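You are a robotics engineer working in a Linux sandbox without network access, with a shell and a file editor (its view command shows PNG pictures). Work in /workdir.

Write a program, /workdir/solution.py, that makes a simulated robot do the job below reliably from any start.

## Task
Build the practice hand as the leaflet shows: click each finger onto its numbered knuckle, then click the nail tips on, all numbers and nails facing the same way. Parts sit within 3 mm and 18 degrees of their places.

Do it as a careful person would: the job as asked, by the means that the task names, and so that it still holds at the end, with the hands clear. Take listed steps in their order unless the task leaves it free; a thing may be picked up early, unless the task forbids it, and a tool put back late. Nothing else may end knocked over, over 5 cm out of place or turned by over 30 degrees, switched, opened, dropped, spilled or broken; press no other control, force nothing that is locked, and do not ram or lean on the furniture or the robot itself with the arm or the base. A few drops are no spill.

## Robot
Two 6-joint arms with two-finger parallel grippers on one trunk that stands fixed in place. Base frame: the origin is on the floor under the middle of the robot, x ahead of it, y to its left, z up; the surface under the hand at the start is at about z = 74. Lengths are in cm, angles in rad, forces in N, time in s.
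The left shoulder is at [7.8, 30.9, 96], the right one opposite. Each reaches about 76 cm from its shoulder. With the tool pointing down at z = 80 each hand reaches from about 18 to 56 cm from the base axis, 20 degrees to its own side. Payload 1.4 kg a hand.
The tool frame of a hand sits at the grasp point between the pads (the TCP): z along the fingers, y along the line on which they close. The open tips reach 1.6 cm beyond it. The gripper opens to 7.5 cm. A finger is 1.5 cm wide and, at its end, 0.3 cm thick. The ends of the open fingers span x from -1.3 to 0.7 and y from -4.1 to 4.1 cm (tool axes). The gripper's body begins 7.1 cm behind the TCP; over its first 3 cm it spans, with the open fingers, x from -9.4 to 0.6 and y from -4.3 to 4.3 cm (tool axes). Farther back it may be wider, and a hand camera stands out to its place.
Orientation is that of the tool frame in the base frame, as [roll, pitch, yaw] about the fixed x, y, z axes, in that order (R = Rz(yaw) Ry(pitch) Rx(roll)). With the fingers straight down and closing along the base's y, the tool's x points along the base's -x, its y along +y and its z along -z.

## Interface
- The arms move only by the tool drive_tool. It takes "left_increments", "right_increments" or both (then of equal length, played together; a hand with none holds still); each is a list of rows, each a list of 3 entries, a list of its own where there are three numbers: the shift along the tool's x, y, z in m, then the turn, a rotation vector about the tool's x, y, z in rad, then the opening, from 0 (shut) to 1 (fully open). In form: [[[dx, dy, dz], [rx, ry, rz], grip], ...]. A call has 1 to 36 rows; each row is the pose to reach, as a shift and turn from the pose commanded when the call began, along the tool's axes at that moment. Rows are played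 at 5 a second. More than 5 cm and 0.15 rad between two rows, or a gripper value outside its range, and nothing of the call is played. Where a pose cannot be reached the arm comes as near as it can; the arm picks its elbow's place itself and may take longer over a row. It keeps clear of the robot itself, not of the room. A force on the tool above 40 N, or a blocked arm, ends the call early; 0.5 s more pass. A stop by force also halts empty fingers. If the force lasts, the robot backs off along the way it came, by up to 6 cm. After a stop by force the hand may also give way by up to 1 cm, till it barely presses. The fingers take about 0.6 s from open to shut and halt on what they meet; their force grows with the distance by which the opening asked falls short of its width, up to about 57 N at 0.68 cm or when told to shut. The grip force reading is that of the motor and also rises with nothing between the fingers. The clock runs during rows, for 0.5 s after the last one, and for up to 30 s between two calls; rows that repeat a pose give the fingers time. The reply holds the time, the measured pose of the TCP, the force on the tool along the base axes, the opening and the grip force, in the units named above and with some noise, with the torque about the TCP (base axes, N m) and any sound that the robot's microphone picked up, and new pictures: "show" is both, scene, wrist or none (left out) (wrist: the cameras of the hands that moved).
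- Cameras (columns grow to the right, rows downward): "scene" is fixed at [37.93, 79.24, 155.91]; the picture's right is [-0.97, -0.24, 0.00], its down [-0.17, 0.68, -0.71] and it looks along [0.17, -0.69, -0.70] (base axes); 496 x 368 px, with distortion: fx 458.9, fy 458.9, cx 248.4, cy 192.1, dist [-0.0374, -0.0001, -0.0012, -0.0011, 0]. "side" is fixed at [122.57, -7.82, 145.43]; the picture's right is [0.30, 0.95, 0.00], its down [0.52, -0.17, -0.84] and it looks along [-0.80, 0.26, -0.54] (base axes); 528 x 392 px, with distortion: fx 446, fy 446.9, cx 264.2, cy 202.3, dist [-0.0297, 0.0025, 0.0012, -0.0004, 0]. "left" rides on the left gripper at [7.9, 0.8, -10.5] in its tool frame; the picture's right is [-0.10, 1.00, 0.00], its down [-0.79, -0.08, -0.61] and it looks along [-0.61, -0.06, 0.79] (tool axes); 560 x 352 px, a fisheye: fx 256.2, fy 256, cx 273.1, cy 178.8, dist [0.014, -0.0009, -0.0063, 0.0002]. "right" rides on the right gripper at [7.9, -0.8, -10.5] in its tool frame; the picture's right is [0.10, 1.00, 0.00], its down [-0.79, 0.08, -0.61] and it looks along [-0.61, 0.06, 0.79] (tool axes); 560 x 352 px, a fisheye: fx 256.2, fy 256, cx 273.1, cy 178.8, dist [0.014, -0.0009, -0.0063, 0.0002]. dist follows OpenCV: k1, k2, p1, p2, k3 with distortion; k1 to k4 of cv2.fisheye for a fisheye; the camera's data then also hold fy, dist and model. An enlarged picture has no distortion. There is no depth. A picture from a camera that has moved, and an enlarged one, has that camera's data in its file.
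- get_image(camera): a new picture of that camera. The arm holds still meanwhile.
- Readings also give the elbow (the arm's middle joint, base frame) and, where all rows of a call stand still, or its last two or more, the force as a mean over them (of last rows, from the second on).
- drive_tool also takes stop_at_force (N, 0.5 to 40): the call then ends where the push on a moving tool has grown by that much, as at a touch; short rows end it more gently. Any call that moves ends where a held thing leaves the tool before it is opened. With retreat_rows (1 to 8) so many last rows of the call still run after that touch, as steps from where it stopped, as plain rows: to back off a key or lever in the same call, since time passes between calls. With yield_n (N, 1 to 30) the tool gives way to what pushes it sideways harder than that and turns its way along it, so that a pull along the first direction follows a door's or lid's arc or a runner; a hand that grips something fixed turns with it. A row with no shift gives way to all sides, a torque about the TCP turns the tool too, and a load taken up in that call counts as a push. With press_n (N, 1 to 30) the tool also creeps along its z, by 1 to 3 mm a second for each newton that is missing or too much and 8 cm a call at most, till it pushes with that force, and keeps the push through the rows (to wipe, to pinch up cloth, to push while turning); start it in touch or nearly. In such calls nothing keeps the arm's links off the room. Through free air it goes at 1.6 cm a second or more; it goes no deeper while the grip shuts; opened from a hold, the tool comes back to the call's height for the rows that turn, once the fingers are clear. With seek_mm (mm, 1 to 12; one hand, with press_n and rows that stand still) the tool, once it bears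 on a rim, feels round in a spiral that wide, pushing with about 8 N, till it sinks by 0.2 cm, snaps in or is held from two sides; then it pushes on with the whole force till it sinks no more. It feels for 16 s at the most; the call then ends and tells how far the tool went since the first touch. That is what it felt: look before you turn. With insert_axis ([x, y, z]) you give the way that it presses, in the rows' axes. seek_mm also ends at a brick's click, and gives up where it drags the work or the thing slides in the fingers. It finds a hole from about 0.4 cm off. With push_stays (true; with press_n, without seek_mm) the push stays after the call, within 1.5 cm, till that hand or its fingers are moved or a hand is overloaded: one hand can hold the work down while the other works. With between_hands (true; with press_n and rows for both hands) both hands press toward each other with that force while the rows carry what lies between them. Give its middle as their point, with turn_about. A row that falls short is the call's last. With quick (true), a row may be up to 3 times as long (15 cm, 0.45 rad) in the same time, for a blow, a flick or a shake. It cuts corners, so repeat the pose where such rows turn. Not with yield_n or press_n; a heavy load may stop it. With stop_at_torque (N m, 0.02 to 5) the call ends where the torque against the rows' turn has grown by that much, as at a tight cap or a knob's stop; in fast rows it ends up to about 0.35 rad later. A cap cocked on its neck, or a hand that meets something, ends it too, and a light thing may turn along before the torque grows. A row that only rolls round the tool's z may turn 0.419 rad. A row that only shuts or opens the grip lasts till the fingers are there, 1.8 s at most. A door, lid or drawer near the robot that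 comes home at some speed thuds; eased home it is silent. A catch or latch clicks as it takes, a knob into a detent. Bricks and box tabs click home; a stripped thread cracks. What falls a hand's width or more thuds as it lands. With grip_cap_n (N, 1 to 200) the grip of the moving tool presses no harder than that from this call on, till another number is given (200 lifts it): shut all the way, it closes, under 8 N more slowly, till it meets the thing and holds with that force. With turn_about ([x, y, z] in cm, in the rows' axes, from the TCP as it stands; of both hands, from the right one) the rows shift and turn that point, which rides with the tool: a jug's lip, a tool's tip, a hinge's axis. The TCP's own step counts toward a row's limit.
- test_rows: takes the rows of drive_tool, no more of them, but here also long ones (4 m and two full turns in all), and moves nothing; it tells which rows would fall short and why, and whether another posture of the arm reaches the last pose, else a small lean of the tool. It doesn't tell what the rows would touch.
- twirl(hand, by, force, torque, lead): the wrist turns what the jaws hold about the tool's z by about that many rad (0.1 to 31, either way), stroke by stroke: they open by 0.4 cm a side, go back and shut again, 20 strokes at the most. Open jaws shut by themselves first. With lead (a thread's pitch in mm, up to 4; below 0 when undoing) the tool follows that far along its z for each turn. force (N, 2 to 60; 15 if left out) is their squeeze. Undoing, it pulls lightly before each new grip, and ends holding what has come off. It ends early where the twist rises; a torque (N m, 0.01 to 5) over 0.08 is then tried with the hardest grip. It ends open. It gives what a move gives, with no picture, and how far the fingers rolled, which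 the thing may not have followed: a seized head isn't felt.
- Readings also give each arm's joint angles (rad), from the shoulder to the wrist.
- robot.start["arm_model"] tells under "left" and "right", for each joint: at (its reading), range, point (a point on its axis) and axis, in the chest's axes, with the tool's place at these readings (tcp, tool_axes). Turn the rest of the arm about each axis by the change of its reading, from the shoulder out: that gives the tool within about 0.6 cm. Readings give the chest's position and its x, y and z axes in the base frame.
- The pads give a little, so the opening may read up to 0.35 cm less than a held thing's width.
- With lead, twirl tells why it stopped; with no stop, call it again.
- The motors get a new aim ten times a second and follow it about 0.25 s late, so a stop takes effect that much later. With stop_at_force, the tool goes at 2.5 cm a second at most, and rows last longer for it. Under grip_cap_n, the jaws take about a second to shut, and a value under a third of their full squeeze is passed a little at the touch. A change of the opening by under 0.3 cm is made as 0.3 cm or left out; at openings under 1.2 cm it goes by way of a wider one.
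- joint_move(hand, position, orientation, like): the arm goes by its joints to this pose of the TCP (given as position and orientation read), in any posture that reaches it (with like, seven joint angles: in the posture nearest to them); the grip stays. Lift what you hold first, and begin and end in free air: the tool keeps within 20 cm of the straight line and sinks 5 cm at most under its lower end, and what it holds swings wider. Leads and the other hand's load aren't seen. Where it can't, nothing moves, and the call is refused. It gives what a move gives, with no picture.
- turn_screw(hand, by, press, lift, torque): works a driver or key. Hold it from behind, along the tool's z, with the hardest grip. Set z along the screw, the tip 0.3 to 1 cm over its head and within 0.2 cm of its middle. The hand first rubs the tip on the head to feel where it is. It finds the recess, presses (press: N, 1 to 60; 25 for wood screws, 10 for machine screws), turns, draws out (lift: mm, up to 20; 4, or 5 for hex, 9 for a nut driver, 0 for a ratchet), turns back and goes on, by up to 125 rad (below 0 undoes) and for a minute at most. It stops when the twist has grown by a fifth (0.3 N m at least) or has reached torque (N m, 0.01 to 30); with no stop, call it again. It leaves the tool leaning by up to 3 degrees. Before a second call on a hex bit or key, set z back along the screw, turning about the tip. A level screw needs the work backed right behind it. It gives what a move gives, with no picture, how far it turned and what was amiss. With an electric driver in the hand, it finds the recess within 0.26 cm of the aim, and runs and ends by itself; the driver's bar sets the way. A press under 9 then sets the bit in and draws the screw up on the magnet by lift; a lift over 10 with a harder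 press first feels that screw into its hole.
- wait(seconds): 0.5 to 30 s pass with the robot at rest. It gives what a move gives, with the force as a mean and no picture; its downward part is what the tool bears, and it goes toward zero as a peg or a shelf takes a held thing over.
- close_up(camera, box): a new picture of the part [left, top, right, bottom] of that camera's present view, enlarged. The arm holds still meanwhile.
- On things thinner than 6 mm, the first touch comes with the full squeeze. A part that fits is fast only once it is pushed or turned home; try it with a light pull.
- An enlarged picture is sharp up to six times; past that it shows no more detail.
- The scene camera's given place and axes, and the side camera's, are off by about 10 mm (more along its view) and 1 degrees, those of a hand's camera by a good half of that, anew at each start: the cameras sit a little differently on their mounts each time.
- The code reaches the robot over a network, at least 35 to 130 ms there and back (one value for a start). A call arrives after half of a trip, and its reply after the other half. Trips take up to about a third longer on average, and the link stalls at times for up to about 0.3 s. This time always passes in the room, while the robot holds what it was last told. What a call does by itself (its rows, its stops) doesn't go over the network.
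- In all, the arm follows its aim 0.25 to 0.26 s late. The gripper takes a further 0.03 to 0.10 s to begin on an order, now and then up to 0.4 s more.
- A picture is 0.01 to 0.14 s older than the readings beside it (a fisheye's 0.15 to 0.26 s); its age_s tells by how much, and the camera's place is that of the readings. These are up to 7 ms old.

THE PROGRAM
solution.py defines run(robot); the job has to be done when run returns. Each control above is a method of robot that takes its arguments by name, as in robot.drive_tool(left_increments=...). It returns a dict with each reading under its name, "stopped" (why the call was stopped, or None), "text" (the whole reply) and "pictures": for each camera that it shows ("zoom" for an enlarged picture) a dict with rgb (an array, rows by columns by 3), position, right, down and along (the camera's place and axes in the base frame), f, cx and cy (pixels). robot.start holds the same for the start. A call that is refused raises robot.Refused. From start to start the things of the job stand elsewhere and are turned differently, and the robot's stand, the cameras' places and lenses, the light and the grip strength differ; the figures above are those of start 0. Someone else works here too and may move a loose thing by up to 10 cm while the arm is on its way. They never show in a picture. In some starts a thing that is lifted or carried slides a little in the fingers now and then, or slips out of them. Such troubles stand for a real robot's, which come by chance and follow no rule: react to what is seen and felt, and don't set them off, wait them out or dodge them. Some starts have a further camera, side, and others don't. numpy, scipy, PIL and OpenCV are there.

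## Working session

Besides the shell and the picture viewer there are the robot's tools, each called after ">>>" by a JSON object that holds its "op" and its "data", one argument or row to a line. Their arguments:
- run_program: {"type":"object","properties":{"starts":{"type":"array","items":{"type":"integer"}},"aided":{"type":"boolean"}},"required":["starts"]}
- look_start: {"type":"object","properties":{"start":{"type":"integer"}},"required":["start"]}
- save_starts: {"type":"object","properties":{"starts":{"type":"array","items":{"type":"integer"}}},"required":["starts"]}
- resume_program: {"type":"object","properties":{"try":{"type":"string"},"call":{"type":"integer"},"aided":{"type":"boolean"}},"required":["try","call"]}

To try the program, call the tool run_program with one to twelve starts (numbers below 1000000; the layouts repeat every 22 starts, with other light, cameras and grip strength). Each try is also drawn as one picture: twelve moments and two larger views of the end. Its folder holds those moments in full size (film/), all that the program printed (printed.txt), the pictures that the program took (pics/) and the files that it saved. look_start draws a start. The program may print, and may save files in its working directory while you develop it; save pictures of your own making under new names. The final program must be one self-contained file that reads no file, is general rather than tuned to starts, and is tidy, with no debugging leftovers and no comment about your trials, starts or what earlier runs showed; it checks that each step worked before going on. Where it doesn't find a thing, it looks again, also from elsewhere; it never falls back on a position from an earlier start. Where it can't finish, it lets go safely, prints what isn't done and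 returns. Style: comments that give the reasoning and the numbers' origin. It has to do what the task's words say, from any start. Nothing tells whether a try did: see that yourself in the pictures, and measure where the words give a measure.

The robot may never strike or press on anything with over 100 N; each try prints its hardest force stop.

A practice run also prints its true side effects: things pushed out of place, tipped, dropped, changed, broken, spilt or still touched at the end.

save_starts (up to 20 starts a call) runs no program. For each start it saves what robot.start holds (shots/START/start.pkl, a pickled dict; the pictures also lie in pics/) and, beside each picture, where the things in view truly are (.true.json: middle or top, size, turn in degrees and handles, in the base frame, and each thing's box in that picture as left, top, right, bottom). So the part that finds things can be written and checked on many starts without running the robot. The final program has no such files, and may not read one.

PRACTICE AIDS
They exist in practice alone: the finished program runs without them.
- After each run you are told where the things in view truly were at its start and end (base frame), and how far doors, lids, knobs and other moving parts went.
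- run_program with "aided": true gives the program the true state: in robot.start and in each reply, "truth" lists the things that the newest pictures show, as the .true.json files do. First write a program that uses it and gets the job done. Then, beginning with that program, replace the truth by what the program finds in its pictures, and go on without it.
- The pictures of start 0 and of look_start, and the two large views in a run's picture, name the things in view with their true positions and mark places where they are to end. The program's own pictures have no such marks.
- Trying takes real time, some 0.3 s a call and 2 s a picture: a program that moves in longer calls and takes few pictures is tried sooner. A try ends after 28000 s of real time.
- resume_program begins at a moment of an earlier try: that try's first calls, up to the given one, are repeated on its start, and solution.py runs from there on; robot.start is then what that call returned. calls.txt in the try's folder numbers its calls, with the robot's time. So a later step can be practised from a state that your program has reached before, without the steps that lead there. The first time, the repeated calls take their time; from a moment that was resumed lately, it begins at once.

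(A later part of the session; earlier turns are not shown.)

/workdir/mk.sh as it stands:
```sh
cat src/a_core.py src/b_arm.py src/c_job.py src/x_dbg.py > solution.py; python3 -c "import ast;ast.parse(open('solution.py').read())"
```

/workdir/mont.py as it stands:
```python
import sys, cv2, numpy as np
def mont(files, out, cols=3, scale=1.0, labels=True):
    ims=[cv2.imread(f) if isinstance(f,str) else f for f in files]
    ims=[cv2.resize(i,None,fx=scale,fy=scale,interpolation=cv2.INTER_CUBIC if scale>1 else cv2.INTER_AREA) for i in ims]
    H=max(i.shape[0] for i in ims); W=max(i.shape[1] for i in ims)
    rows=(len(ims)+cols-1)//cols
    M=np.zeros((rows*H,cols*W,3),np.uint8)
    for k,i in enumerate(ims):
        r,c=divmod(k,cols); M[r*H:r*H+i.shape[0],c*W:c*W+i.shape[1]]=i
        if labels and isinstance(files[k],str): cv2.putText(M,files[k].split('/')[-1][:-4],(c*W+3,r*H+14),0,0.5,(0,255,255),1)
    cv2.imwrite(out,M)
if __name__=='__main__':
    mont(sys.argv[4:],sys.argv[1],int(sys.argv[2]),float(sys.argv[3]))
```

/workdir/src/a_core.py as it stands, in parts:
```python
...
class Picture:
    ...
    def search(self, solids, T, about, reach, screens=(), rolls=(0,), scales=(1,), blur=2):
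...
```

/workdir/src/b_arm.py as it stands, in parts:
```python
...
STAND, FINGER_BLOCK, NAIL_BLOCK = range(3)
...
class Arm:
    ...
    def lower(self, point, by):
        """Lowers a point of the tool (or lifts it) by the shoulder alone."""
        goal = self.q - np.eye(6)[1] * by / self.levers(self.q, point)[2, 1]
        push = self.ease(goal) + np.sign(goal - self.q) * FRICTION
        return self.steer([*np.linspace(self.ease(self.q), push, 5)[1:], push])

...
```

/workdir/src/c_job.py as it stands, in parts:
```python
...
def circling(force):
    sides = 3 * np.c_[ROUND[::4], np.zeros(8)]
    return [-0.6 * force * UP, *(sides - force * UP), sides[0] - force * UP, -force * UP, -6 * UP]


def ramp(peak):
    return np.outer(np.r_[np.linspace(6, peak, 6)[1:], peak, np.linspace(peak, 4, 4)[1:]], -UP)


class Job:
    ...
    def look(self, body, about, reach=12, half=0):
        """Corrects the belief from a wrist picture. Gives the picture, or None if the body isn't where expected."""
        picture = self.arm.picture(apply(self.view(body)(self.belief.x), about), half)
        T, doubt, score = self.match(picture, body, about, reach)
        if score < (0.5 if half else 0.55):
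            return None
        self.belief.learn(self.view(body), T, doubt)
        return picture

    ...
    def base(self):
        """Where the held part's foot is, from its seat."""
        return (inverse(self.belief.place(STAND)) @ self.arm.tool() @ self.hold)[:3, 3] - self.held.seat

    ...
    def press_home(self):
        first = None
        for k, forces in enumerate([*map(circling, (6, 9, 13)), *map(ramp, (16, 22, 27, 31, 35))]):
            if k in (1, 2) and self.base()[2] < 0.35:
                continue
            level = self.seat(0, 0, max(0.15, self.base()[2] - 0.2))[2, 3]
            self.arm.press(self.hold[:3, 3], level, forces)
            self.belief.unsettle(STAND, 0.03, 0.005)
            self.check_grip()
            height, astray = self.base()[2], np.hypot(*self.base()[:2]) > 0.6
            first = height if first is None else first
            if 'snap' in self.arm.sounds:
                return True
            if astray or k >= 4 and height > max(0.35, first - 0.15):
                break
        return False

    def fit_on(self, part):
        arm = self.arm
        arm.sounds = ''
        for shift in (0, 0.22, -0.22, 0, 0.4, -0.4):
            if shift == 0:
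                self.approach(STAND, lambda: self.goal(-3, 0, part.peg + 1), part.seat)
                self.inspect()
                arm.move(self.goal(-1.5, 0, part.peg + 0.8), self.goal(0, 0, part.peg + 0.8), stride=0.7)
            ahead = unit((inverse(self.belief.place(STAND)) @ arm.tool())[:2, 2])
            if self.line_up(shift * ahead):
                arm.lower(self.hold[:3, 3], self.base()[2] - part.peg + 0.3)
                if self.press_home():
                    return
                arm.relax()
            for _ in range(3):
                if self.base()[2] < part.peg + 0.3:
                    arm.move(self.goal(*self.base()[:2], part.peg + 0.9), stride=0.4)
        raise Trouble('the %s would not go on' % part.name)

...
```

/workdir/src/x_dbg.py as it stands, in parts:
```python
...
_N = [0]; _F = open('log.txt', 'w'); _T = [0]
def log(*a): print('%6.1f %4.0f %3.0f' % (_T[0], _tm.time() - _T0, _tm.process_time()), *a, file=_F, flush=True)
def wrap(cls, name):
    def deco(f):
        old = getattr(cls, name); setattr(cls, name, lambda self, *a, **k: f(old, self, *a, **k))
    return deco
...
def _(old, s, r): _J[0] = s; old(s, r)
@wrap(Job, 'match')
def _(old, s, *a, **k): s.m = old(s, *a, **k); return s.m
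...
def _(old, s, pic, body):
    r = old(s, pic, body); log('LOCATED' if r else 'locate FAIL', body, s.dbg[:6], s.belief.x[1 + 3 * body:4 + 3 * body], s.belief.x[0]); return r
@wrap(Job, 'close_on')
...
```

View /workdir/pics/a.png

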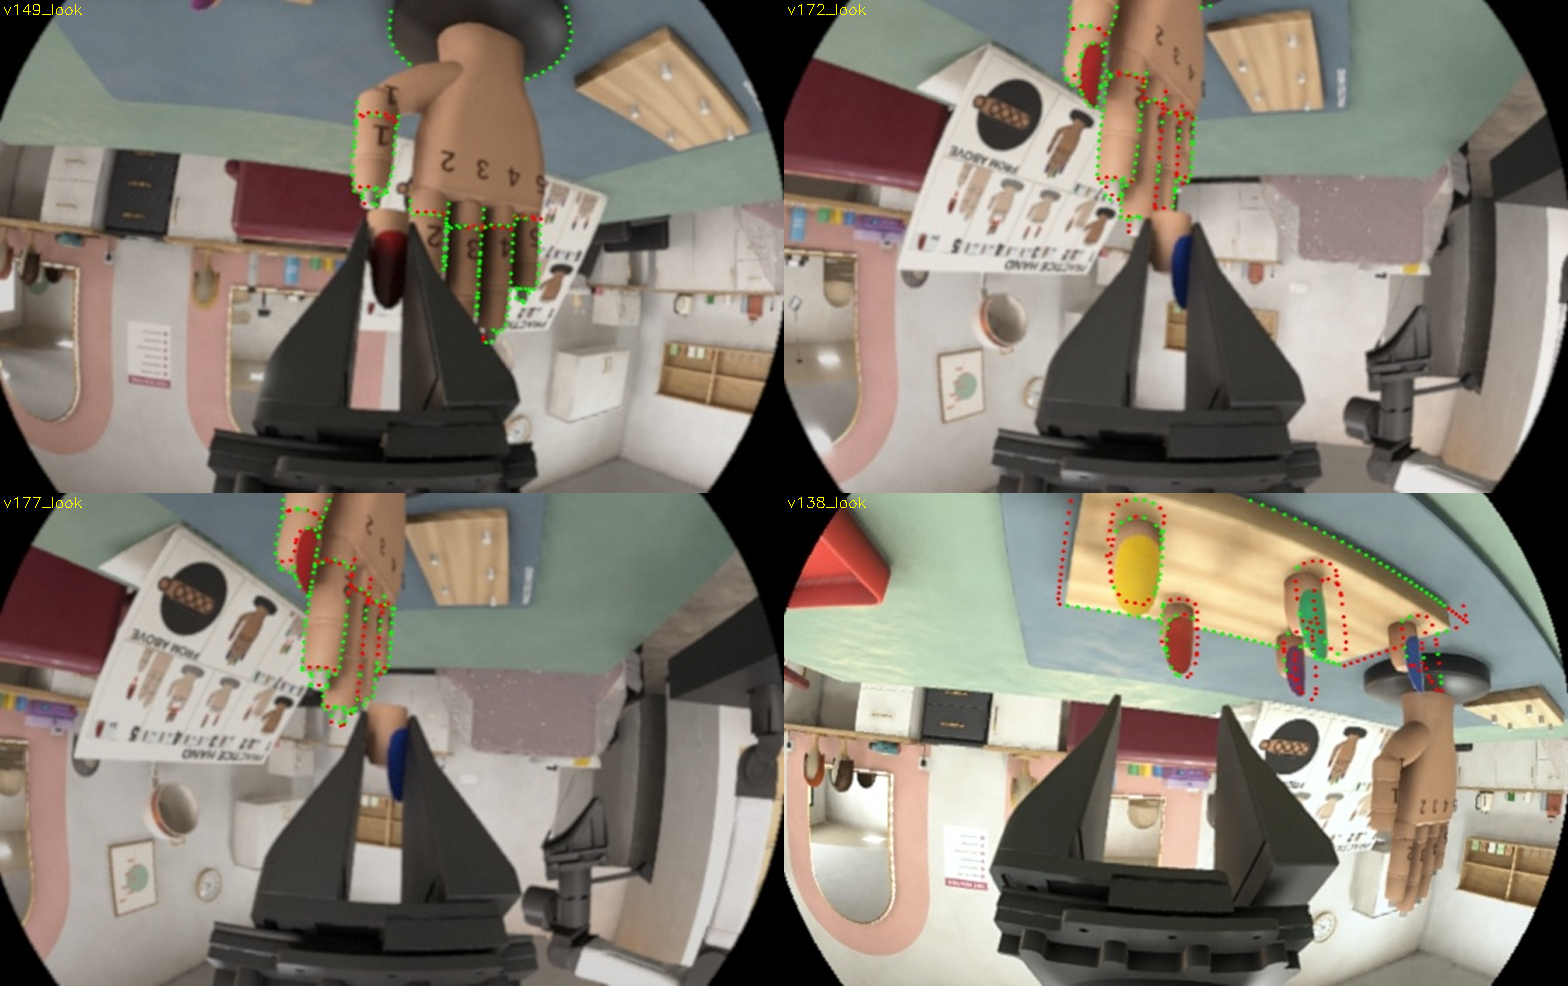

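```bash
cd /workdir && awk '/PICK ring/,/ON ring/' runs/026_start2/log.txt | cut -c1-170 | tail -62
```

```text
 174.2  351  10 PICK ring finger
 179.0  354  10 #108   move left 5 to [46.81 38.35 85.02] miss [-0.01 -0.16 -0.02] [0.2 0.3 0.2]
 179.0  356  11 #109  look 1 {'reach': 40} q 0.76 corr [ 0.05 -0.12  0.11] 
 181.4  358  11 #110   move left 2 to [46.76 38.38 80.92] miss [-0.12 -0.    0.06] [0.2 0.  0.3]
 181.4  359  11 #111  look 1 {} q 0.76 corr [0.02 0.03 0.03] 
 184.0  361  11    trim True 2 [-0.1   0.02  0.09] -> [0.02 0.09 0.08] [[-5.0, 5.0], [-22.0, 17.0], [-15.0, 11.0]]
 186.4  364  11 #115  look 1 {} q 0.76 corr [-0.03 -0.    0.02] 
 186.4  364  11 closed True left 1.63 [-0.09  0.1 ]
 189.0  368  11 #116   move left 1 to [46.76 38.46 83.02] miss [-0.09 -0.03  0.01] [ 0.1  0.  -0.2]
 193.6  375  11 #117   move left 5 to [49.47 13.54 95.82] miss [-0.14  0.23 -0.34] [ 0.2  0.4 -0.5]
 193.6  377  11 #118  look 0 {'reach': 40} q 0.67 corr [ 0.05  0.06 -0.05] 
 193.6  379  11 #119  look 0 {'reach': 16, 'half': 95} q 0.71 corr [ 0.01 -0.06 -0.06] 
 193.6  379  11      hold 0 [0.56 0.57 0.56] [0.03 0.03 0.06] [0.2 0.2] loose [0.01 0.11 0.06] [1.4 0.5] BASE [-3.1   0.28  1.81] [ 0.4  0.7 -0. ]
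 196.6  382  11 #120   move left 2 to [52.4  13.45 95.56] miss [-0.2  -0.16 -0.1 ] [ 0.3  0.5 -0.1]
 196.6  384  12 #121  look 0 {'reach': 16, 'half': 95} q 0.69 corr [ 0.09  0.22 -0.05] 
 196.6  384  12      hold 0 [0.66 0.68 0.68] [0.05 0.03 0.06] [0.2 0.2] loose [0.03 0.08 0.06] [1.3 0.6] BASE [-0.13  0.1   1.83] [0.4 0.6 0.2]
 198.2  385  12    trim True 1 [-0.13  0.1   0.63] -> [0.02 0.07 0.41] [[-5.0, 4.0], [-22.0, 17.0], [-16.0, 11.0]]
 198.2  387  12 #123  look 0 {'reach': 16, 'half': 95} q 0.69 corr [ 0.   -0.01 -0.  ] 
 198.2  387  12      hold 0 [0.68 0.69 0.7 ] [0.04 0.03 0.06] [0.2 0.2] loose [0.02 0.09 0.06] [1.5 0.7] BASE [0.01 0.06 1.6 ] [0.5 0.8 0.2]
 198.2  387  12    trim True 0 [0.01 0.06 0.4 ] -> [0.01 0.06 0.4 ] [[-5.0, 4.0], [-22.0, 17.0], [-16.0, 11.0]]
 198.2  387  12 lined True [ 0. -0.] [0.01 0.06 1.6 ]
 200.2  389  12 #124    lower 0.7 base [-0.01  0.07  1.08] [0.4, 0.5, -0.1]
 203.2  396  12 #125    press 6.0 base [-0.25  0.44  0.11] [3.6, 0.6, 4.8]
 205.6  402  12 #126    press 16.0 base [-0.25  0.41  0.08] [-0.1, -0.3, 5.4]
 208.1  407  12 #127    press 22.0 base [-0.2   0.48  0.08] [5.6, 0.3, 5.5]
 211.3  414  12 #128    press 27.0 base [-0.24  0.42  0.05] [4.4, 0.0, 5.2]
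 214.5  422  12 #129    press 31.0 base [-0.28  0.43  0.01] [-4.9, 0.3, 3.1]
 216.8  427  12 #130 STOPPED stopped in row 9 (left hand): the arm was blocked; the commanded pose is now the measured one
 217.5  428  12 #131    press 35.0 base [-0.35  0.31  0.06] [1.3, -0.5, 1.0]
 220.9  434  12 #133   move left 1 to [52.02 13.81 95.66] miss [-0.01  0.03  0.02] [-0.3  0.1  0. ]
 220.9  436  12 #134  look 0 {'reach': 16, 'half': 95} q 0.70 corr [ 0.05  0.06 -0.01] 
 220.9  436  13      hold 1 [0.53 0.58 0.63] [0.17 0.01 0.11] [-0.4 -1.7] loose [ 0.26 -0.18  0.17] [-3.5 -3.1] BASE [-0.18  0.43  2.16] [-0.5 -2.   0.2]
 222.7  439  13 #135   move left 1 to [52.47 13.19 95.54] miss [ 0.08  0.4  -0.04] [-0.2  0.3 -0.5]
 232.5  466  13    trim False 8 [0.07 0.42 0.75] -> [0.27 0.32 0.56] [[-5.0, 12.0], [-28.0, 16.0], [-15.0, 17.0]]
 232.5  468  13 #144  look 0 {'reach': 16, 'half': 95} q 0.68 corr [-0.06 -0.11  0.03] 
 232.5  468  13      hold 0 [0.63 0.63 0.62] [ 0.02  0.   -0.01] [ 0.1 -0.3] loose [ 0.04 -0.03 -0.01] [-0.  -0.4] BASE [0.32 0.01 1.78] [ 5.  -2.   0.2]
 234.5  473  13 #145   move left 1 to [52.49 13.2  95.55] miss [-0.08 -0.08 -0.03] [-0.5  0.7  0.5]
 235.7  475  13    trim True 1 [-0.04  0.01  0.76] -> [ 0.06 -0.04  0.55] [[-5.0, 12.0], [-28.0, 17.0], [-16.0, 17.0]]
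 235.7  475  13 lined True [ 0.1 -0.2] [ 0.16 -0.24  1.75]
 237.3  480  13 #147    lower 0.85 base [ 0.05 -0.2   1.19] [-2.5, 0.9, 1.2]
 240.3  488  13 #148    press 6.0 base [ 0.07 -0.08  1.2 ] [2.1, 0.1, 6.7]
 243.3  494  13 #149    press 9.0 base [ 0.09 -0.06  1.21] [4.3, 0.1, 8.8]
 246.5  502  13 #150    press 13.0 base [0.13 0.04 1.2 ] [3.1, -0.2, 7.5]
 248.9  509  13 #151    press 16.0 base [ 0.1  -0.04  1.17] [-3.5, 1.3, 3.6]
 251.2  514  13 #152    press 22.0 base [ 0.09 -0.06  1.17] [-2.6, 0.2, 3.8]
 254.0  521  13 #154   move left 1 to [52.44 13.35 95.65] miss [-0.34 -0.11 -0.29] [ 0.1  1.1 -0.2]
 254.0  523  13 #155  look 0 {'reach': 16, 'half': 95} q 0.68 corr [ 0.04  0.08 -0.  ] 
 254.0  523  13      hold 0 [0.58 0.58 0.58] [ 0.01 -0.01  0.01] [ 0.  -0.1] loose [ 0.03 -0.05  0.01] [-0.4 -0.4] BASE [-0.31 -0.02  1.8 ] [0.9 0.7 0.2]
 258.1  530  13    trim True 3 [-0.23 -0.21  0.6 ] -> [0.05 0.03 0.59] [[-5.0, 12.0], [-26.0, 18.0], [-19.0, 17.0]]
 258.1  532  14 #159  look 0 {'reach': 16, 'half': 95} q 0.69 corr [-0.03 -0.09  0.01] 
 258.1  532  14      hold 0 [0.62 0.62 0.65] [ 0.02 -0.    0.  ] [ 0.1 -0.2] loose [ 0.08 -0.14  0.08] [-3.  -1.7] BASE [-0.06  0.15  1.79] [1.1 0.6 0.4]
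 258.1  532  14    trim True 0 [ 0.03 -0.05  0.59] -> [ 0.03 -0.05  0.59] [[-5.0, 12.0], [-26.0, 18.0], [-19.0, 17.0]]
 258.1  532  14 lined True [-0.09  0.2 ] [-0.06  0.15  1.79]
 260.0  534  14 #160    lower 0.89 base [-0.11  0.16  1.23] [0.4, 0.5, 1.5]
 263.1  543  14 #161    press 6.0 base [-0.11  0.48  0.11] [3.0, -0.4, 4.1]
 265.4  549  14 #162    press 16.0 base [-0.07  0.46  0.1 ] [2.9, -0.2, 4.9]
 268.0  558  14 #163 heard: snap
 268.0  558  14 #163    press 22.0 base [-0.05  0.36 -0.07] [-2.1, 1.5, 1.4]
 268.0  558  14 ON ring finger 47
```

```bash
cd /workdir && awk '/PICK green/,/shown green/' runs/026_start39/log.txt | cut -c1-170 
```

```text
 455.9  879  22 PICK green nail tip
 460.6  882  22 #253   move left 5 to [ 45.14 -13.47  82.82] miss [ 0.12 -0.17  0.3 ] [-0.2 -0.3  0.3]
 460.6  883  22 #254  look 2 {'reach': 40} q 0.80 corr [ 0.2   0.11 -0.17] 
 463.4  885  22 #255   move left 2 to [ 45.07 -13.43  78.02] miss [ 0.01 -0.03  0.14] [-0.1 -0.1 -0. ]
 463.4  886  23 #256  look 2 {} q 0.80 corr [ 0.03 -0.02  0.03] 
 467.4  889  23    trim True 3 [ 0.05 -0.05  0.17] -> [ 0.01 -0.05  0.07] [[-4.0, 4.0], [-20.0, 19.0], [-17.0, 5.0]]
 469.7  894  23 #261  look 2 {} q 0.77 corr [-0.05 -0.01  0.01] 
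 469.7  894  23 closed FAIL left 1.59 [0.29 0.25]
 472.0  897  23 #263  look 2 {} q 0.77 corr [-0.   -0.02 -0.01] 
 474.8  900  23    trim True 2 [ 0.02 -0.18  0.16] -> [-0.07 -0.11 -0.02] [[-3.0, 4.0], [-20.0, 19.0], [-18.0, 3.0]]
 477.0  906  23 #267  look 2 {} q 0.71 corr [0.1  0.13 0.02] 
 477.0  906  23 closed True left 1.6 [0.03 0.08]
 479.8  910  23 #268   move left 1 to [ 45.06 -13.44  80.11] miss [-0.03 -0.   -0.29] [ 0.2  0.4 -0.1]
 484.3  918  23 #269   move left 5 to [48.22  7.63 98.01] miss [ 0.2  -0.17  0.24] [-0.3 -0.3  0.4]
 484.3  919  23 #270  look 0 {'reach': 40} q 0.65 corr [ 0.07 -0.01  0.18] 
 484.3  921  24 #271  look 0 {'reach': 16, 'half': 95} q 0.69 corr [ 0.02 -0.04 -0.03] 
 484.3  921  24      hold 2 [0.21 0.4  0.7 ] [-0.06  0.11  0.27] [-3.5  2.7] loose [-0.06  0.11  0.27] [-3.5  2.7] BASE [-2.76 -0.14  2.48] [-4.2  1.9 -0.2]
 487.6  928  24 #272   move left 2 to [51.2   7.51 97.56] miss [0.12 0.22 0.03] [-0.1  0.3 -0.3]
 487.6  929  24 #273  look 0 {'reach': 16, 'half': 95} q 0.66 corr [-0.12 -0.25  0.05] 
 487.6  929  24      hold 0 [0.64 0.66 0.69] [-0.  0.  0.] [-0.1  0.2] loose [-0.12  0.27  0.05] [1.6 0.1] BASE [-0.   -0.03  1.68] [-0.1  0.4  0. ]
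 489.3  933  24    trim True 1 [-0.   -0.03  0.88] -> [ 0.04 -0.07  0.47] [[-3.0, 4.0], [-20.0, 17.0], [-18.0, 3.0]]
 489.3  933  24 lined True [ 0. -0.] [ 0.04 -0.07  1.27]
 491.0  936  24 #275    lower 0.77 base [ 0.12 -0.1   0.77] [-0.8, 0.2, 1.3]
 494.0  943  24 #276    press 6.0 base [ 0.26 -0.12  0.83] [3.1, -0.6, 7.2]
 497.1  951  24 #277    press 9.0 base [ 0.26 -0.13  0.8 ] [-1.1, 0.5, 5.8]
 500.3  958  24 #278    press 13.0 base [ 0.22 -0.18  0.79] [-2.0, 0.3, 4.0]
 502.8  963  24 #279    press 16.0 base [ 0.19 -0.21  0.77] [-5.6, 1.4, 2.5]
 506.0  971  24 #280    press 22.0 base [ 0.22 -0.23  0.83] [3.9, -1.1, 5.8]
 508.9  977  24 #282   move left 1 to [51.38  7.29 97.66] miss [ 0.11  0.1  -0.06] [-0.   0.1 -0.1]
 508.9  978  24 #283  look 0 {'reach': 16, 'half': 95} q 0.67 corr [ 0.05  0.07 -0.02] 
 508.9  978  25      hold 0 [0.65 0.7  0.72] [ 0.   -0.01 -0.  ] [-0.1  0.2] loose [ 0.09 -0.18 -0.02] [-1.8 -0.1] BASE [ 0.35 -0.06  1.61] [0.1 0.1 0.3]
 511.9  984  25    trim True 2 [0.24 0.14 0.81] -> [-0.02 -0.04  0.58] [[-3.0, 5.0], [-20.0, 19.0], [-19.0, 3.0]]
 511.9  985  25 #286  look 0 {'reach': 16, 'half': 95} q 0.67 corr [0.03 0.04 0.01] 
 511.9  985  25      hold 0 [0.68 0.71 0.73] [0.   0.   0.01] [-0.1  0.1] loose [0.04 0.06 0.02] [-0.2 -0.3] BASE [ 0.12 -0.18  1.4 ] [0.1 0.3 0.1]
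 511.9  985  25    trim True 0 [0.01 0.01 0.6 ] -> [0.01 0.01 0.6 ] [[-3.0, 5.0], [-20.0, 19.0], [-19.0, 3.0]]
 511.9  985  25 lined True [ 0.1  -0.19] [ 0.12 -0.18  1.4 ]
 514.0  989  25 #287    lower 0.9 base [ 0.12 -0.18  0.79] [-1.4, 0.7, 1.4]
 517.0  997  25 #288    press 6.0 base [ 0.17 -0.16  0.75] [-0.8, 0.6, 6.0]
 520.1 1005  25 #289    press 9.0 base [ 0.17 -0.15  0.76] [2.3, 0.3, 6.7]
 523.3 1015  25 #290    press 13.0 base [ 0.17 -0.15  0.75] [-1.2, 0.1, 5.9]
 525.8 1021  25 #291    press 16.0 base [ 0.12 -0.19  0.77] [-4.3, 2.3, 2.7]
 528.9 1030  25 #292    press 22.0 base [ 0.15 -0.17  0.8 ] [2.6, -0.6, 6.0]
 531.8 1037  25 #294   move left 1 to [51.27  7.3  97.66] miss [-0.05  0.    0.17] [-0.1 -0.   0. ]
 531.8 1038  25 #295  look 0 {'reach': 16, 'half': 95} q 0.68 corr [-0.02  0.02 -0.  ] 
 531.8 1038  25      hold 0 [0.65 0.67 0.68] [ 0.   -0.    0.02] [-0.1  0.3] loose [0.03 0.01 0.03] [-0.7  0. ] BASE [ 0.03 -0.16  1.88] [0.  0.1 0.1]
 534.8 1043  25    trim True 2 [ 0.14 -0.35  1.08] -> [-0.04  0.02  0.58] [[-4.0, 5.0], [-20.0, 21.0], [-19.0, 5.0]]
 534.8 1044  26 #298  look 0 {'reach': 16, 'half': 95} q 0.68 corr [ 0.02 -0.01  0.02] 
 534.8 1045  26      hold 0 [0.67 0.7  0.7 ] [ 0.   -0.01  0.02] [0.  0.2] loose [ 0.05 -0.02  0.01] [0.7 0.4] BASE [-0.12  0.2   1.4 ] [0.7 0.8 0.4]
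 534.8 1045  26    trim True 0 [-0.01  0.01  0.6 ] -> [-0.01  0.01  0.6 ] [[-4.0, 5.0], [-20.0, 21.0], [-19.0, 5.0]]
 534.8 1045  26 lined True [-0.1   0.19] [-0.12  0.2   1.4 ]
 537.0 1049  26 #299    lower 0.9 base [-0.08  0.14  0.73] [-3.4, 1.5, 2.3]
 540.0 1057  26 #300    press 6.0 base [-0.01  0.17  0.57] [0.2, -0.2, 7.2]
 543.1 1065  26 #301    press 9.0 base [-0.04  0.16  0.45] [-0.8, -0.5, 6.3]
 546.3 1073  26 #302    press 13.0 base [-0.07  0.11  0.4 ] [1.0, -1.0, 6.0]
 548.7 1079  26 #303 heard: snap
 548.7 1079  26 #303    press 16.0 base [-0.11  0.12  0.05] [-4.3, 1.8, 2.4]
 548.7 1079  26 ON green nail tip 35
 555.1 1085  26 #306   move left 2 to [ 47.09   7.45 100.43] miss [0.21 0.12 0.13] [-0.1 -0.6  0.4]
 555.1 1086  26 #307  look 0 {'reach': 16, 'half': 95} q 0.72 corr [-0.07 -0.09 -0.09] 
 555.1 1086  26 shown green nail tip [0.73 0.43]
```

```bash
cd /workdir && cat > dev/stat.py <<'E'
import sys,re,glob,numpy as np,collections
np.set_printoptions(precision=2,suppress=True,linewidth=200)
D=collections.defaultdict(list)
for run in sys.argv[1:]:
  for d in sorted(glob.glob('/workdir/runs/%s_start*'%run)):
    side=None
    for l in open(d+'/log.txt'):
        v=lambda p:np.array(re.search(p+r' \[(.*?)\]',l).group(1).split(),float)
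        if 'PICK' in l: first=None;six=None;q=[];hq=[]
        if 'closed' in l: side=l.split()[5]
        if ' lower ' in l: first=v('base');six=None
        if ' press ' in l:
            last=v('base')
            if six is None: six=last
        m=re.search(r"look 0 .*q (\S+)",l)
        if m: q.append(float(m.group(1)))
        m=re.search(r'hold \d \[(.*?)\]',l)
        if m: hq.append(float(m.group(1).split()[0]))
        m=re.search(r' ON (\w+)',l)
        if m: D[m.group(1)+' '+side].append(np.r_[first[:2],six-np.r_[first[:2],0],last-np.r_[first[:2],0],q[0],q[-1],hq[-1]])
for k,a in D.items():
    a=np.array(a);print('%-13s'%k,len(a),'mean',a.mean(0));print(' '*16,'sd  ',a.std(0),'min q',a[:,-3:].min(0))
E
python3 dev/stat.py 026
```

```text
thumb left    12 mean [-0.02  0.02 -0.01 -0.14  0.15  0.01 -0.11  0.01  0.73  0.76  0.82]
                 sd   [0.03 0.04 0.03 0.04 0.05 0.04 0.05 0.04 0.04 0.02 0.03] min q [0.65 0.73 0.77]
index left    12 mean [ 0.01  0.02  0.04 -0.05  0.12  0.01 -0.04  0.    0.74  0.74  0.74]
                 sd   [0.03 0.04 0.03 0.05 0.04 0.03 0.05 0.03 0.04 0.02 0.04] min q [0.68 0.71 0.66]
little left   12 mean [ 0.    0.01  0.08  0.05  0.12  0.09  0.04 -0.01  0.7   0.75  0.71]
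                 sd   [0.05 0.04 0.04 0.04 0.03 0.05 0.05 0.04 0.04 0.02 0.04] min q [0.64 0.72 0.63]
middle left   12 mean [-0.05  0.01  0.05  0.13  0.13  0.03  0.14 -0.    0.73  0.69  0.75]
                 sd   [0.04 0.05 0.15 0.08 0.03 0.08 0.07 0.04 0.03 0.02 0.05] min q [0.68 0.66 0.68]
ring left     12 mean [-0.03  0.02  0.04  0.16  0.1   0.    0.16 -0.03  0.7   0.69  0.69]
                 sd   [0.04 0.06 0.09 0.1  0.04 0.05 0.1  0.03 0.03 0.02 0.04] min q [0.67 0.66 0.62]
red right     10 mean [ 0.01 -0.04  0.02  0.04  0.67  0.04  0.    0.06  0.64  0.66  0.83]
                 sd   [0.02 0.04 0.01 0.02 0.05 0.03 0.04 0.04 0.03 0.02 0.03] min q [0.6  0.64 0.76]
blue right    8 mean [ 0.03  0.04  0.07 -0.04  0.59  0.09 -0.06  0.    0.61  0.61  0.78]
                 sd   [0.03 0.04 0.03 0.02 0.05 0.07 0.08 0.03 0.02 0.02 0.04] min q [0.58 0.56 0.72]
purple left   11 mean [ 0.04 -0.06  0.06  0.03  0.58  0.04  0.01 -0.    0.67  0.73  0.64]
                 sd   [0.04 0.05 0.04 0.03 0.04 0.05 0.06 0.02 0.04 0.02 0.02] min q [0.58 0.7  0.61]
yellow left   11 mean [ 0.02 -0.04  0.04  0.05  0.57  0.02  0.05  0.    0.71  0.68  0.64]
                 sd   [0.04 0.05 0.04 0.03 0.08 0.03 0.06 0.05 0.02 0.03 0.05] min q [0.67 0.63 0.52]
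green left    11 mean [ 0.01  0.01  0.01  0.05  0.57 -0.01  0.04  0.03  0.68  0.7   0.65]
                 sd   [0.06 0.06 0.05 0.02 0.05 0.06 0.05 0.04 0.02 0.02 0.03] min q [0.63 0.65 0.61]
red left      2 mean [-0.04  0.04  0.04 -0.09  0.65 -0.   -0.09  0.05  0.71  0.69  0.81]
                 sd   [0.01 0.01 0.01 0.05 0.05 0.03 0.02 0.05 0.04 0.03 0.02] min q [0.67 0.66 0.79]
blue left     3 mean [ 0.   -0.05  0.06 -0.02  0.56  0.06 -0.05 -0.02  0.71  0.62  0.72]
                 sd   [0.04 0.04 0.02 0.05 0.07 0.02 0.07 0.06 0.04 0.02 0.05] min q [0.66 0.59 0.68]
```

```bash
cd /workdir && ls runs/026_start2/*hold.jpg | tr '\n' ' '; python3 mont.py pics/a.png 3 1 runs/026_start2/v119_hold.jpg runs/026_start2/v123_hold.jpg runs/026_start2/v134_hold.jpg runs/026_start2/v159_hold.jpg runs/026_start39/v271_hold.jpg runs/026_start39/v273_hold.jpg
```

```text
runs/026_start2/v020_hold.jpg runs/026_start2/v022_hold.jpg runs/026_start2/v024_hold.jpg runs/026_start2/v044_hold.jpg runs/026_start2/v046_hold.jpg runs/026_start2/v049_hold.jpg runs/026_start2/v067_hold.jpg runs/026_start2/v069_hold.jpg runs/026_start2/v072_hold.jpg runs/026_start2/v091_hold.jpg runs/026_start2/v093_hold.jpg runs/026_start2/v096_hold.jpg runs/026_start2/v099_hold.jpg runs/026_start2/v119_hold.jpg runs/026_start2/v121_hold.jpg runs/026_start2/v123_hold.jpg runs/026_start2/v134_hold.jpg runs/026_start2/v144_hold.jpg runs/026_start2/v155_hold.jpg runs/026_start2/v159_hold.jpg runs/026_start2/v182_hold.jpg runs/026_start2/v184_hold.jpg runs/026_start2/v190_hold.jpg runs/026_start2/v197_hold.jpg runs/026_start2/v216_hold.jpg runs/026_start2/v218_hold.jpg runs/026_start2/v220_hold.jpg runs/026_start2/v244_hold.jpg runs/026_start2/v246_hold.jpg runs/026_start2/v248_hold.jpg runs/026_start2/v269_hold.jpg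 runs/026_start2/v271_hold.jpg runs/026_start2/v278_hold.jpg runs/026_start2/v305_hold.jpg runs/026_start2/v307_hold.jpg runs/026_start2/v311_hold.jpg 
```

View /workdir/pics/a.png

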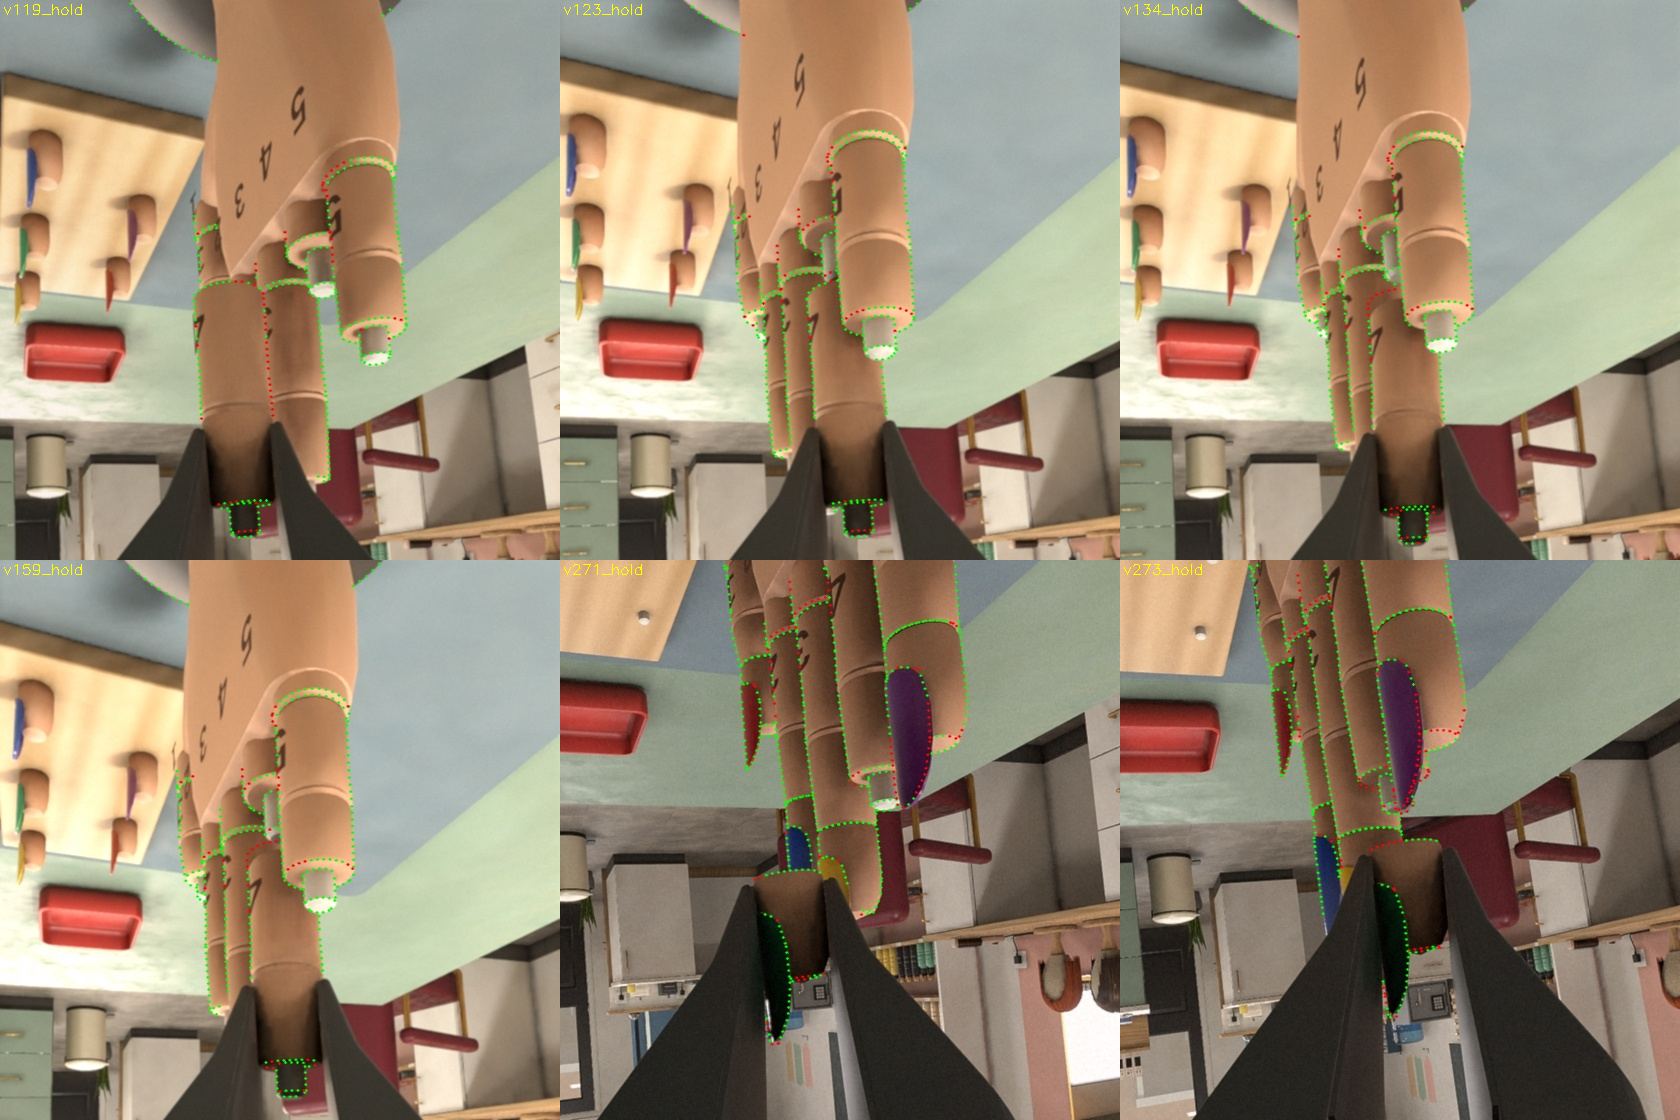

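```bash
cd /workdir && cp -r src src_026 && python3 - <<'E'
import re
p='src/c_job.py'; s=open(p).read()
s=s.replace("""        for k, forces in enumerate([*map(circling, (6, 9, 13)), *map(ramp, (16, 22, 27, 31, 35))]):
            if k in (1, 2) and self.base()[2] < 0.35:
""","""        for k, forces in enumerate([*map(circling, (6, 9, 13)), *map(ramp, (16, 22, 27, 31)), circling(27), ramp(35)]):
            if k < 3 and self.base()[2] < 0.35:
""")
s=s.replace("arm.lower(self.hold[:3, 3], self.base()[2] - part.peg + 0.3)","arm.lower(self.hold[:3, 3], self.base()[2] - 0.1)")
s=s.replace("if score < (0.5 if half else 0.55):","if score < (0.45 if body == STAND else 0.55):")
open(p,'w').write(s)
p='src/x_dbg.py'; s=open(p).read()
s=s.replace("""@wrap(Job, 'match')""","""def snap(s, kind, pic, *args):
    a = s.arm; shot = {k: v for k, v in pic.shot.items() if k != 'rgb'}
    shot['png'] = cv2.imencode('.png', pic.rgb)[1]
    state = dict(kind=kind, n=_N[0], args=args, shot=shot, x=s.belief.x.copy(), P=s.belief.P.copy(), side=a.side, q=a.q, aim=a.aim, slack=a.slack, mount=a.mount, opening=a.opening,
                 parts=[(p.body, p.at) for p in s.parts], held=s.parts.index(s.held) if s.held else None, hold=s.hold, first_hold=s.first_hold, found=set(s.found))
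    with open('snaps.pkl', 'ab') as f: pickle.dump(state, f)
_IN = [0]
@wrap(Job, 'match')
def _(old, s, pic, *a, **k):
    if not _IN[0]: snap(s, 'match', pic, *a)
    return old(s, pic, *a, **k)
@wrap(Job, 'match')""")
s=s.replace("""    r = old(s, pic, body); log('LOCATED'""","""    snap(s, 'recognise', pic, body); _IN[0] = 1; r = old(s, pic, body); _IN[0] = 0; log('LOCATED'""")
open(p,'w').write(s)
E
sh mk.sh; grep -h "hold 1" runs/026_start*/log.txt | cut -c1-175; grep -c "hold 0" runs/026_start*/log.txt | tr '\n' ' '; sed -n 1,40p dev/dry.py
```

```text
 429.8  809  21      hold 1 [0.29 0.61 0.65] [0.03 0.09 0.12] [-0.7  1.5] loose [-0.16  0.52  0.24] [-1.5 -0.6] BASE [-2.87  0.07  2.07] [-0.9  1.3 -0.8]
 220.9  436  13      hold 1 [0.53 0.58 0.63] [0.17 0.01 0.11] [-0.4 -1.7] loose [ 0.26 -0.18  0.17] [-3.5 -3.1] BASE [-0.18  0.43  2.16] [-0.5 -2.   0.2]
 469.4  967  25      hold 1 [0.52 0.64 0.65] [-0.06  0.11  0.1 ] [-1.4  1.8] loose [-0.07  0.09  0.12] [-3.7  2.1] BASE [-0.21 -0.08  1.29] [-0.9  1.4 -1.1]
 301.5  592  16      hold 1 [0.63 0.75 0.77] [ 0.01 -0.15 -0.02] [-0.   2.6] loose [ 0.02 -0.23 -0.05] [-0.1  3.1] BASE [-2.75 -0.27  1.71] [-0.2  2.4  0.7]
 404.3  801  20      hold 1 [0.6  0.67 0.74] [-0.05  0.16  0.1 ] [-1.3  0.5] loose [-0.1   0.34  0.14] [-2.5  0.3] BASE [-3.16  0.05  2.08] [-1.5  0.3  1.3]
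runs/026_start0/log.txt:14 runs/026_start12/log.txt:27 runs/026_start15/log.txt:23 runs/026_start17/log.txt:27 runs/026_start2/log.txt:34 runs/026_start27/log.txt:24 runs/026_start3/log.txt:26 runs/026_start39/log.txt:28 runs/026_start4/log.txt:25 runs/026_start6/log.txt:24 runs/026_start7/log.txt:25 runs/026_start8/log.txt:23 import sys
exec(open('/workdir/dev/lay.py').read())
for f in ('a_core','b_arm','c_job'): exec(open(f'/workdir/src/{f}.py').read())
class Fake:
    def __init__(s,k):
        s.start=start(k); s.r={k:v for k,v in s.start.items()}; s.r['stopped']=None; s.r['text']='heard: snap'; s.t=0
        s.T={h:pose(s.r[h+'_position'],Rotation.from_euler('xyz',s.r[h+'_orientation']).as_matrix()) for h in('left','right')}
    def put(s,h,T):
        s.T[h]=T; s.r[h+'_position']=T[:3,3]; s.r[h+'_orientation']=Rotation.from_matrix(T[:3,:3]).as_euler('xyz'); return dict(s.r)
    def joint_move(s,hand,position,orientation,like): return s.put(hand,s.T[hand])
    def drive_tool(s,**k):
        (n,rows),=k.items(); h=n.split('_')[0]; d,w,g=rows[-1]; s.t+=len(rows)*.2+.5
        s.r[h+'_gripper_width']=max(g*7.5,W[0]); return s.put(h,nudge(s.T[h],np.r_[np.array(d)*100,w]))
W=[0]; BAD=[]; CUR=['']
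Arm.calibrate=lambda s: np.eye(4)
_solve=Links.solve; _move=Arm.move
def move(s,*g,**k):
    worst=[0,None]
    def solve(l,goal,q):
        r=_solve(l,goal,q)
        if r[1]>worst[0]: worst[:]=r[1],goal[:3,3],r[0]
        return r
    Links.solve=solve; r=_move(s,*g,**k); Links.solve=_solve
    if worst[0]>.2: BAD.append('%s %s miss %.1f at %s q %s'%(CUR[0],s.side,*worst))
    return r
Arm.move=move
def one(k,dx):
    K=pose([dx,0,0])@layout(k); R=Fake(k); j=Job(R); del BAD[:]; sides=[]
    def locate(body):
        j.rise(); j.arm.move(pose(OVERVIEWS[0][0],leaning(*OVERVIEWS[0][1:])))
        j.belief.guess(body,(*apply(K,[(0,0,0),(-3.5,19,0),(-3.5,-20,0)][body])[:2],np.arctan2(K[1,0],K[0,0]))); j.found.add(body)
    j.locate=locate; j.look=lambda *a,**k:True; j.inspect=lambda:True; j.shows=lambda *a:1; j.line_up=lambda a:True
    def click(): j.arm.move(j.goal(0,0,0)); return True
    def close(p,G): j.arm.open_to(0); j.hold=inverse(G); return True
    j.press_home=click; j.close_on=close; Arm.trim=lambda *a,**k:True; Arm.lower=lambda *a:True
    pick=j.pick
    def p2(p): CUR[0]=p.name; W[0]=p.width-.15; pick(p); sides.append(j.arm.side[0]+str(int(round(np.degrees(np.arctan2(*inverse(j.hold)[1::-1,2]))))))
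    j.pick=p2; j.build(); j.park(); print(k,dx,K[:2,3],' '.join(sides[2:]),'%.0fs'%R.t); [print('    ',b) for b in BAD]
if __name__=='__main__':
    for k in range(22): one(k,float(sys.argv[1]))
```

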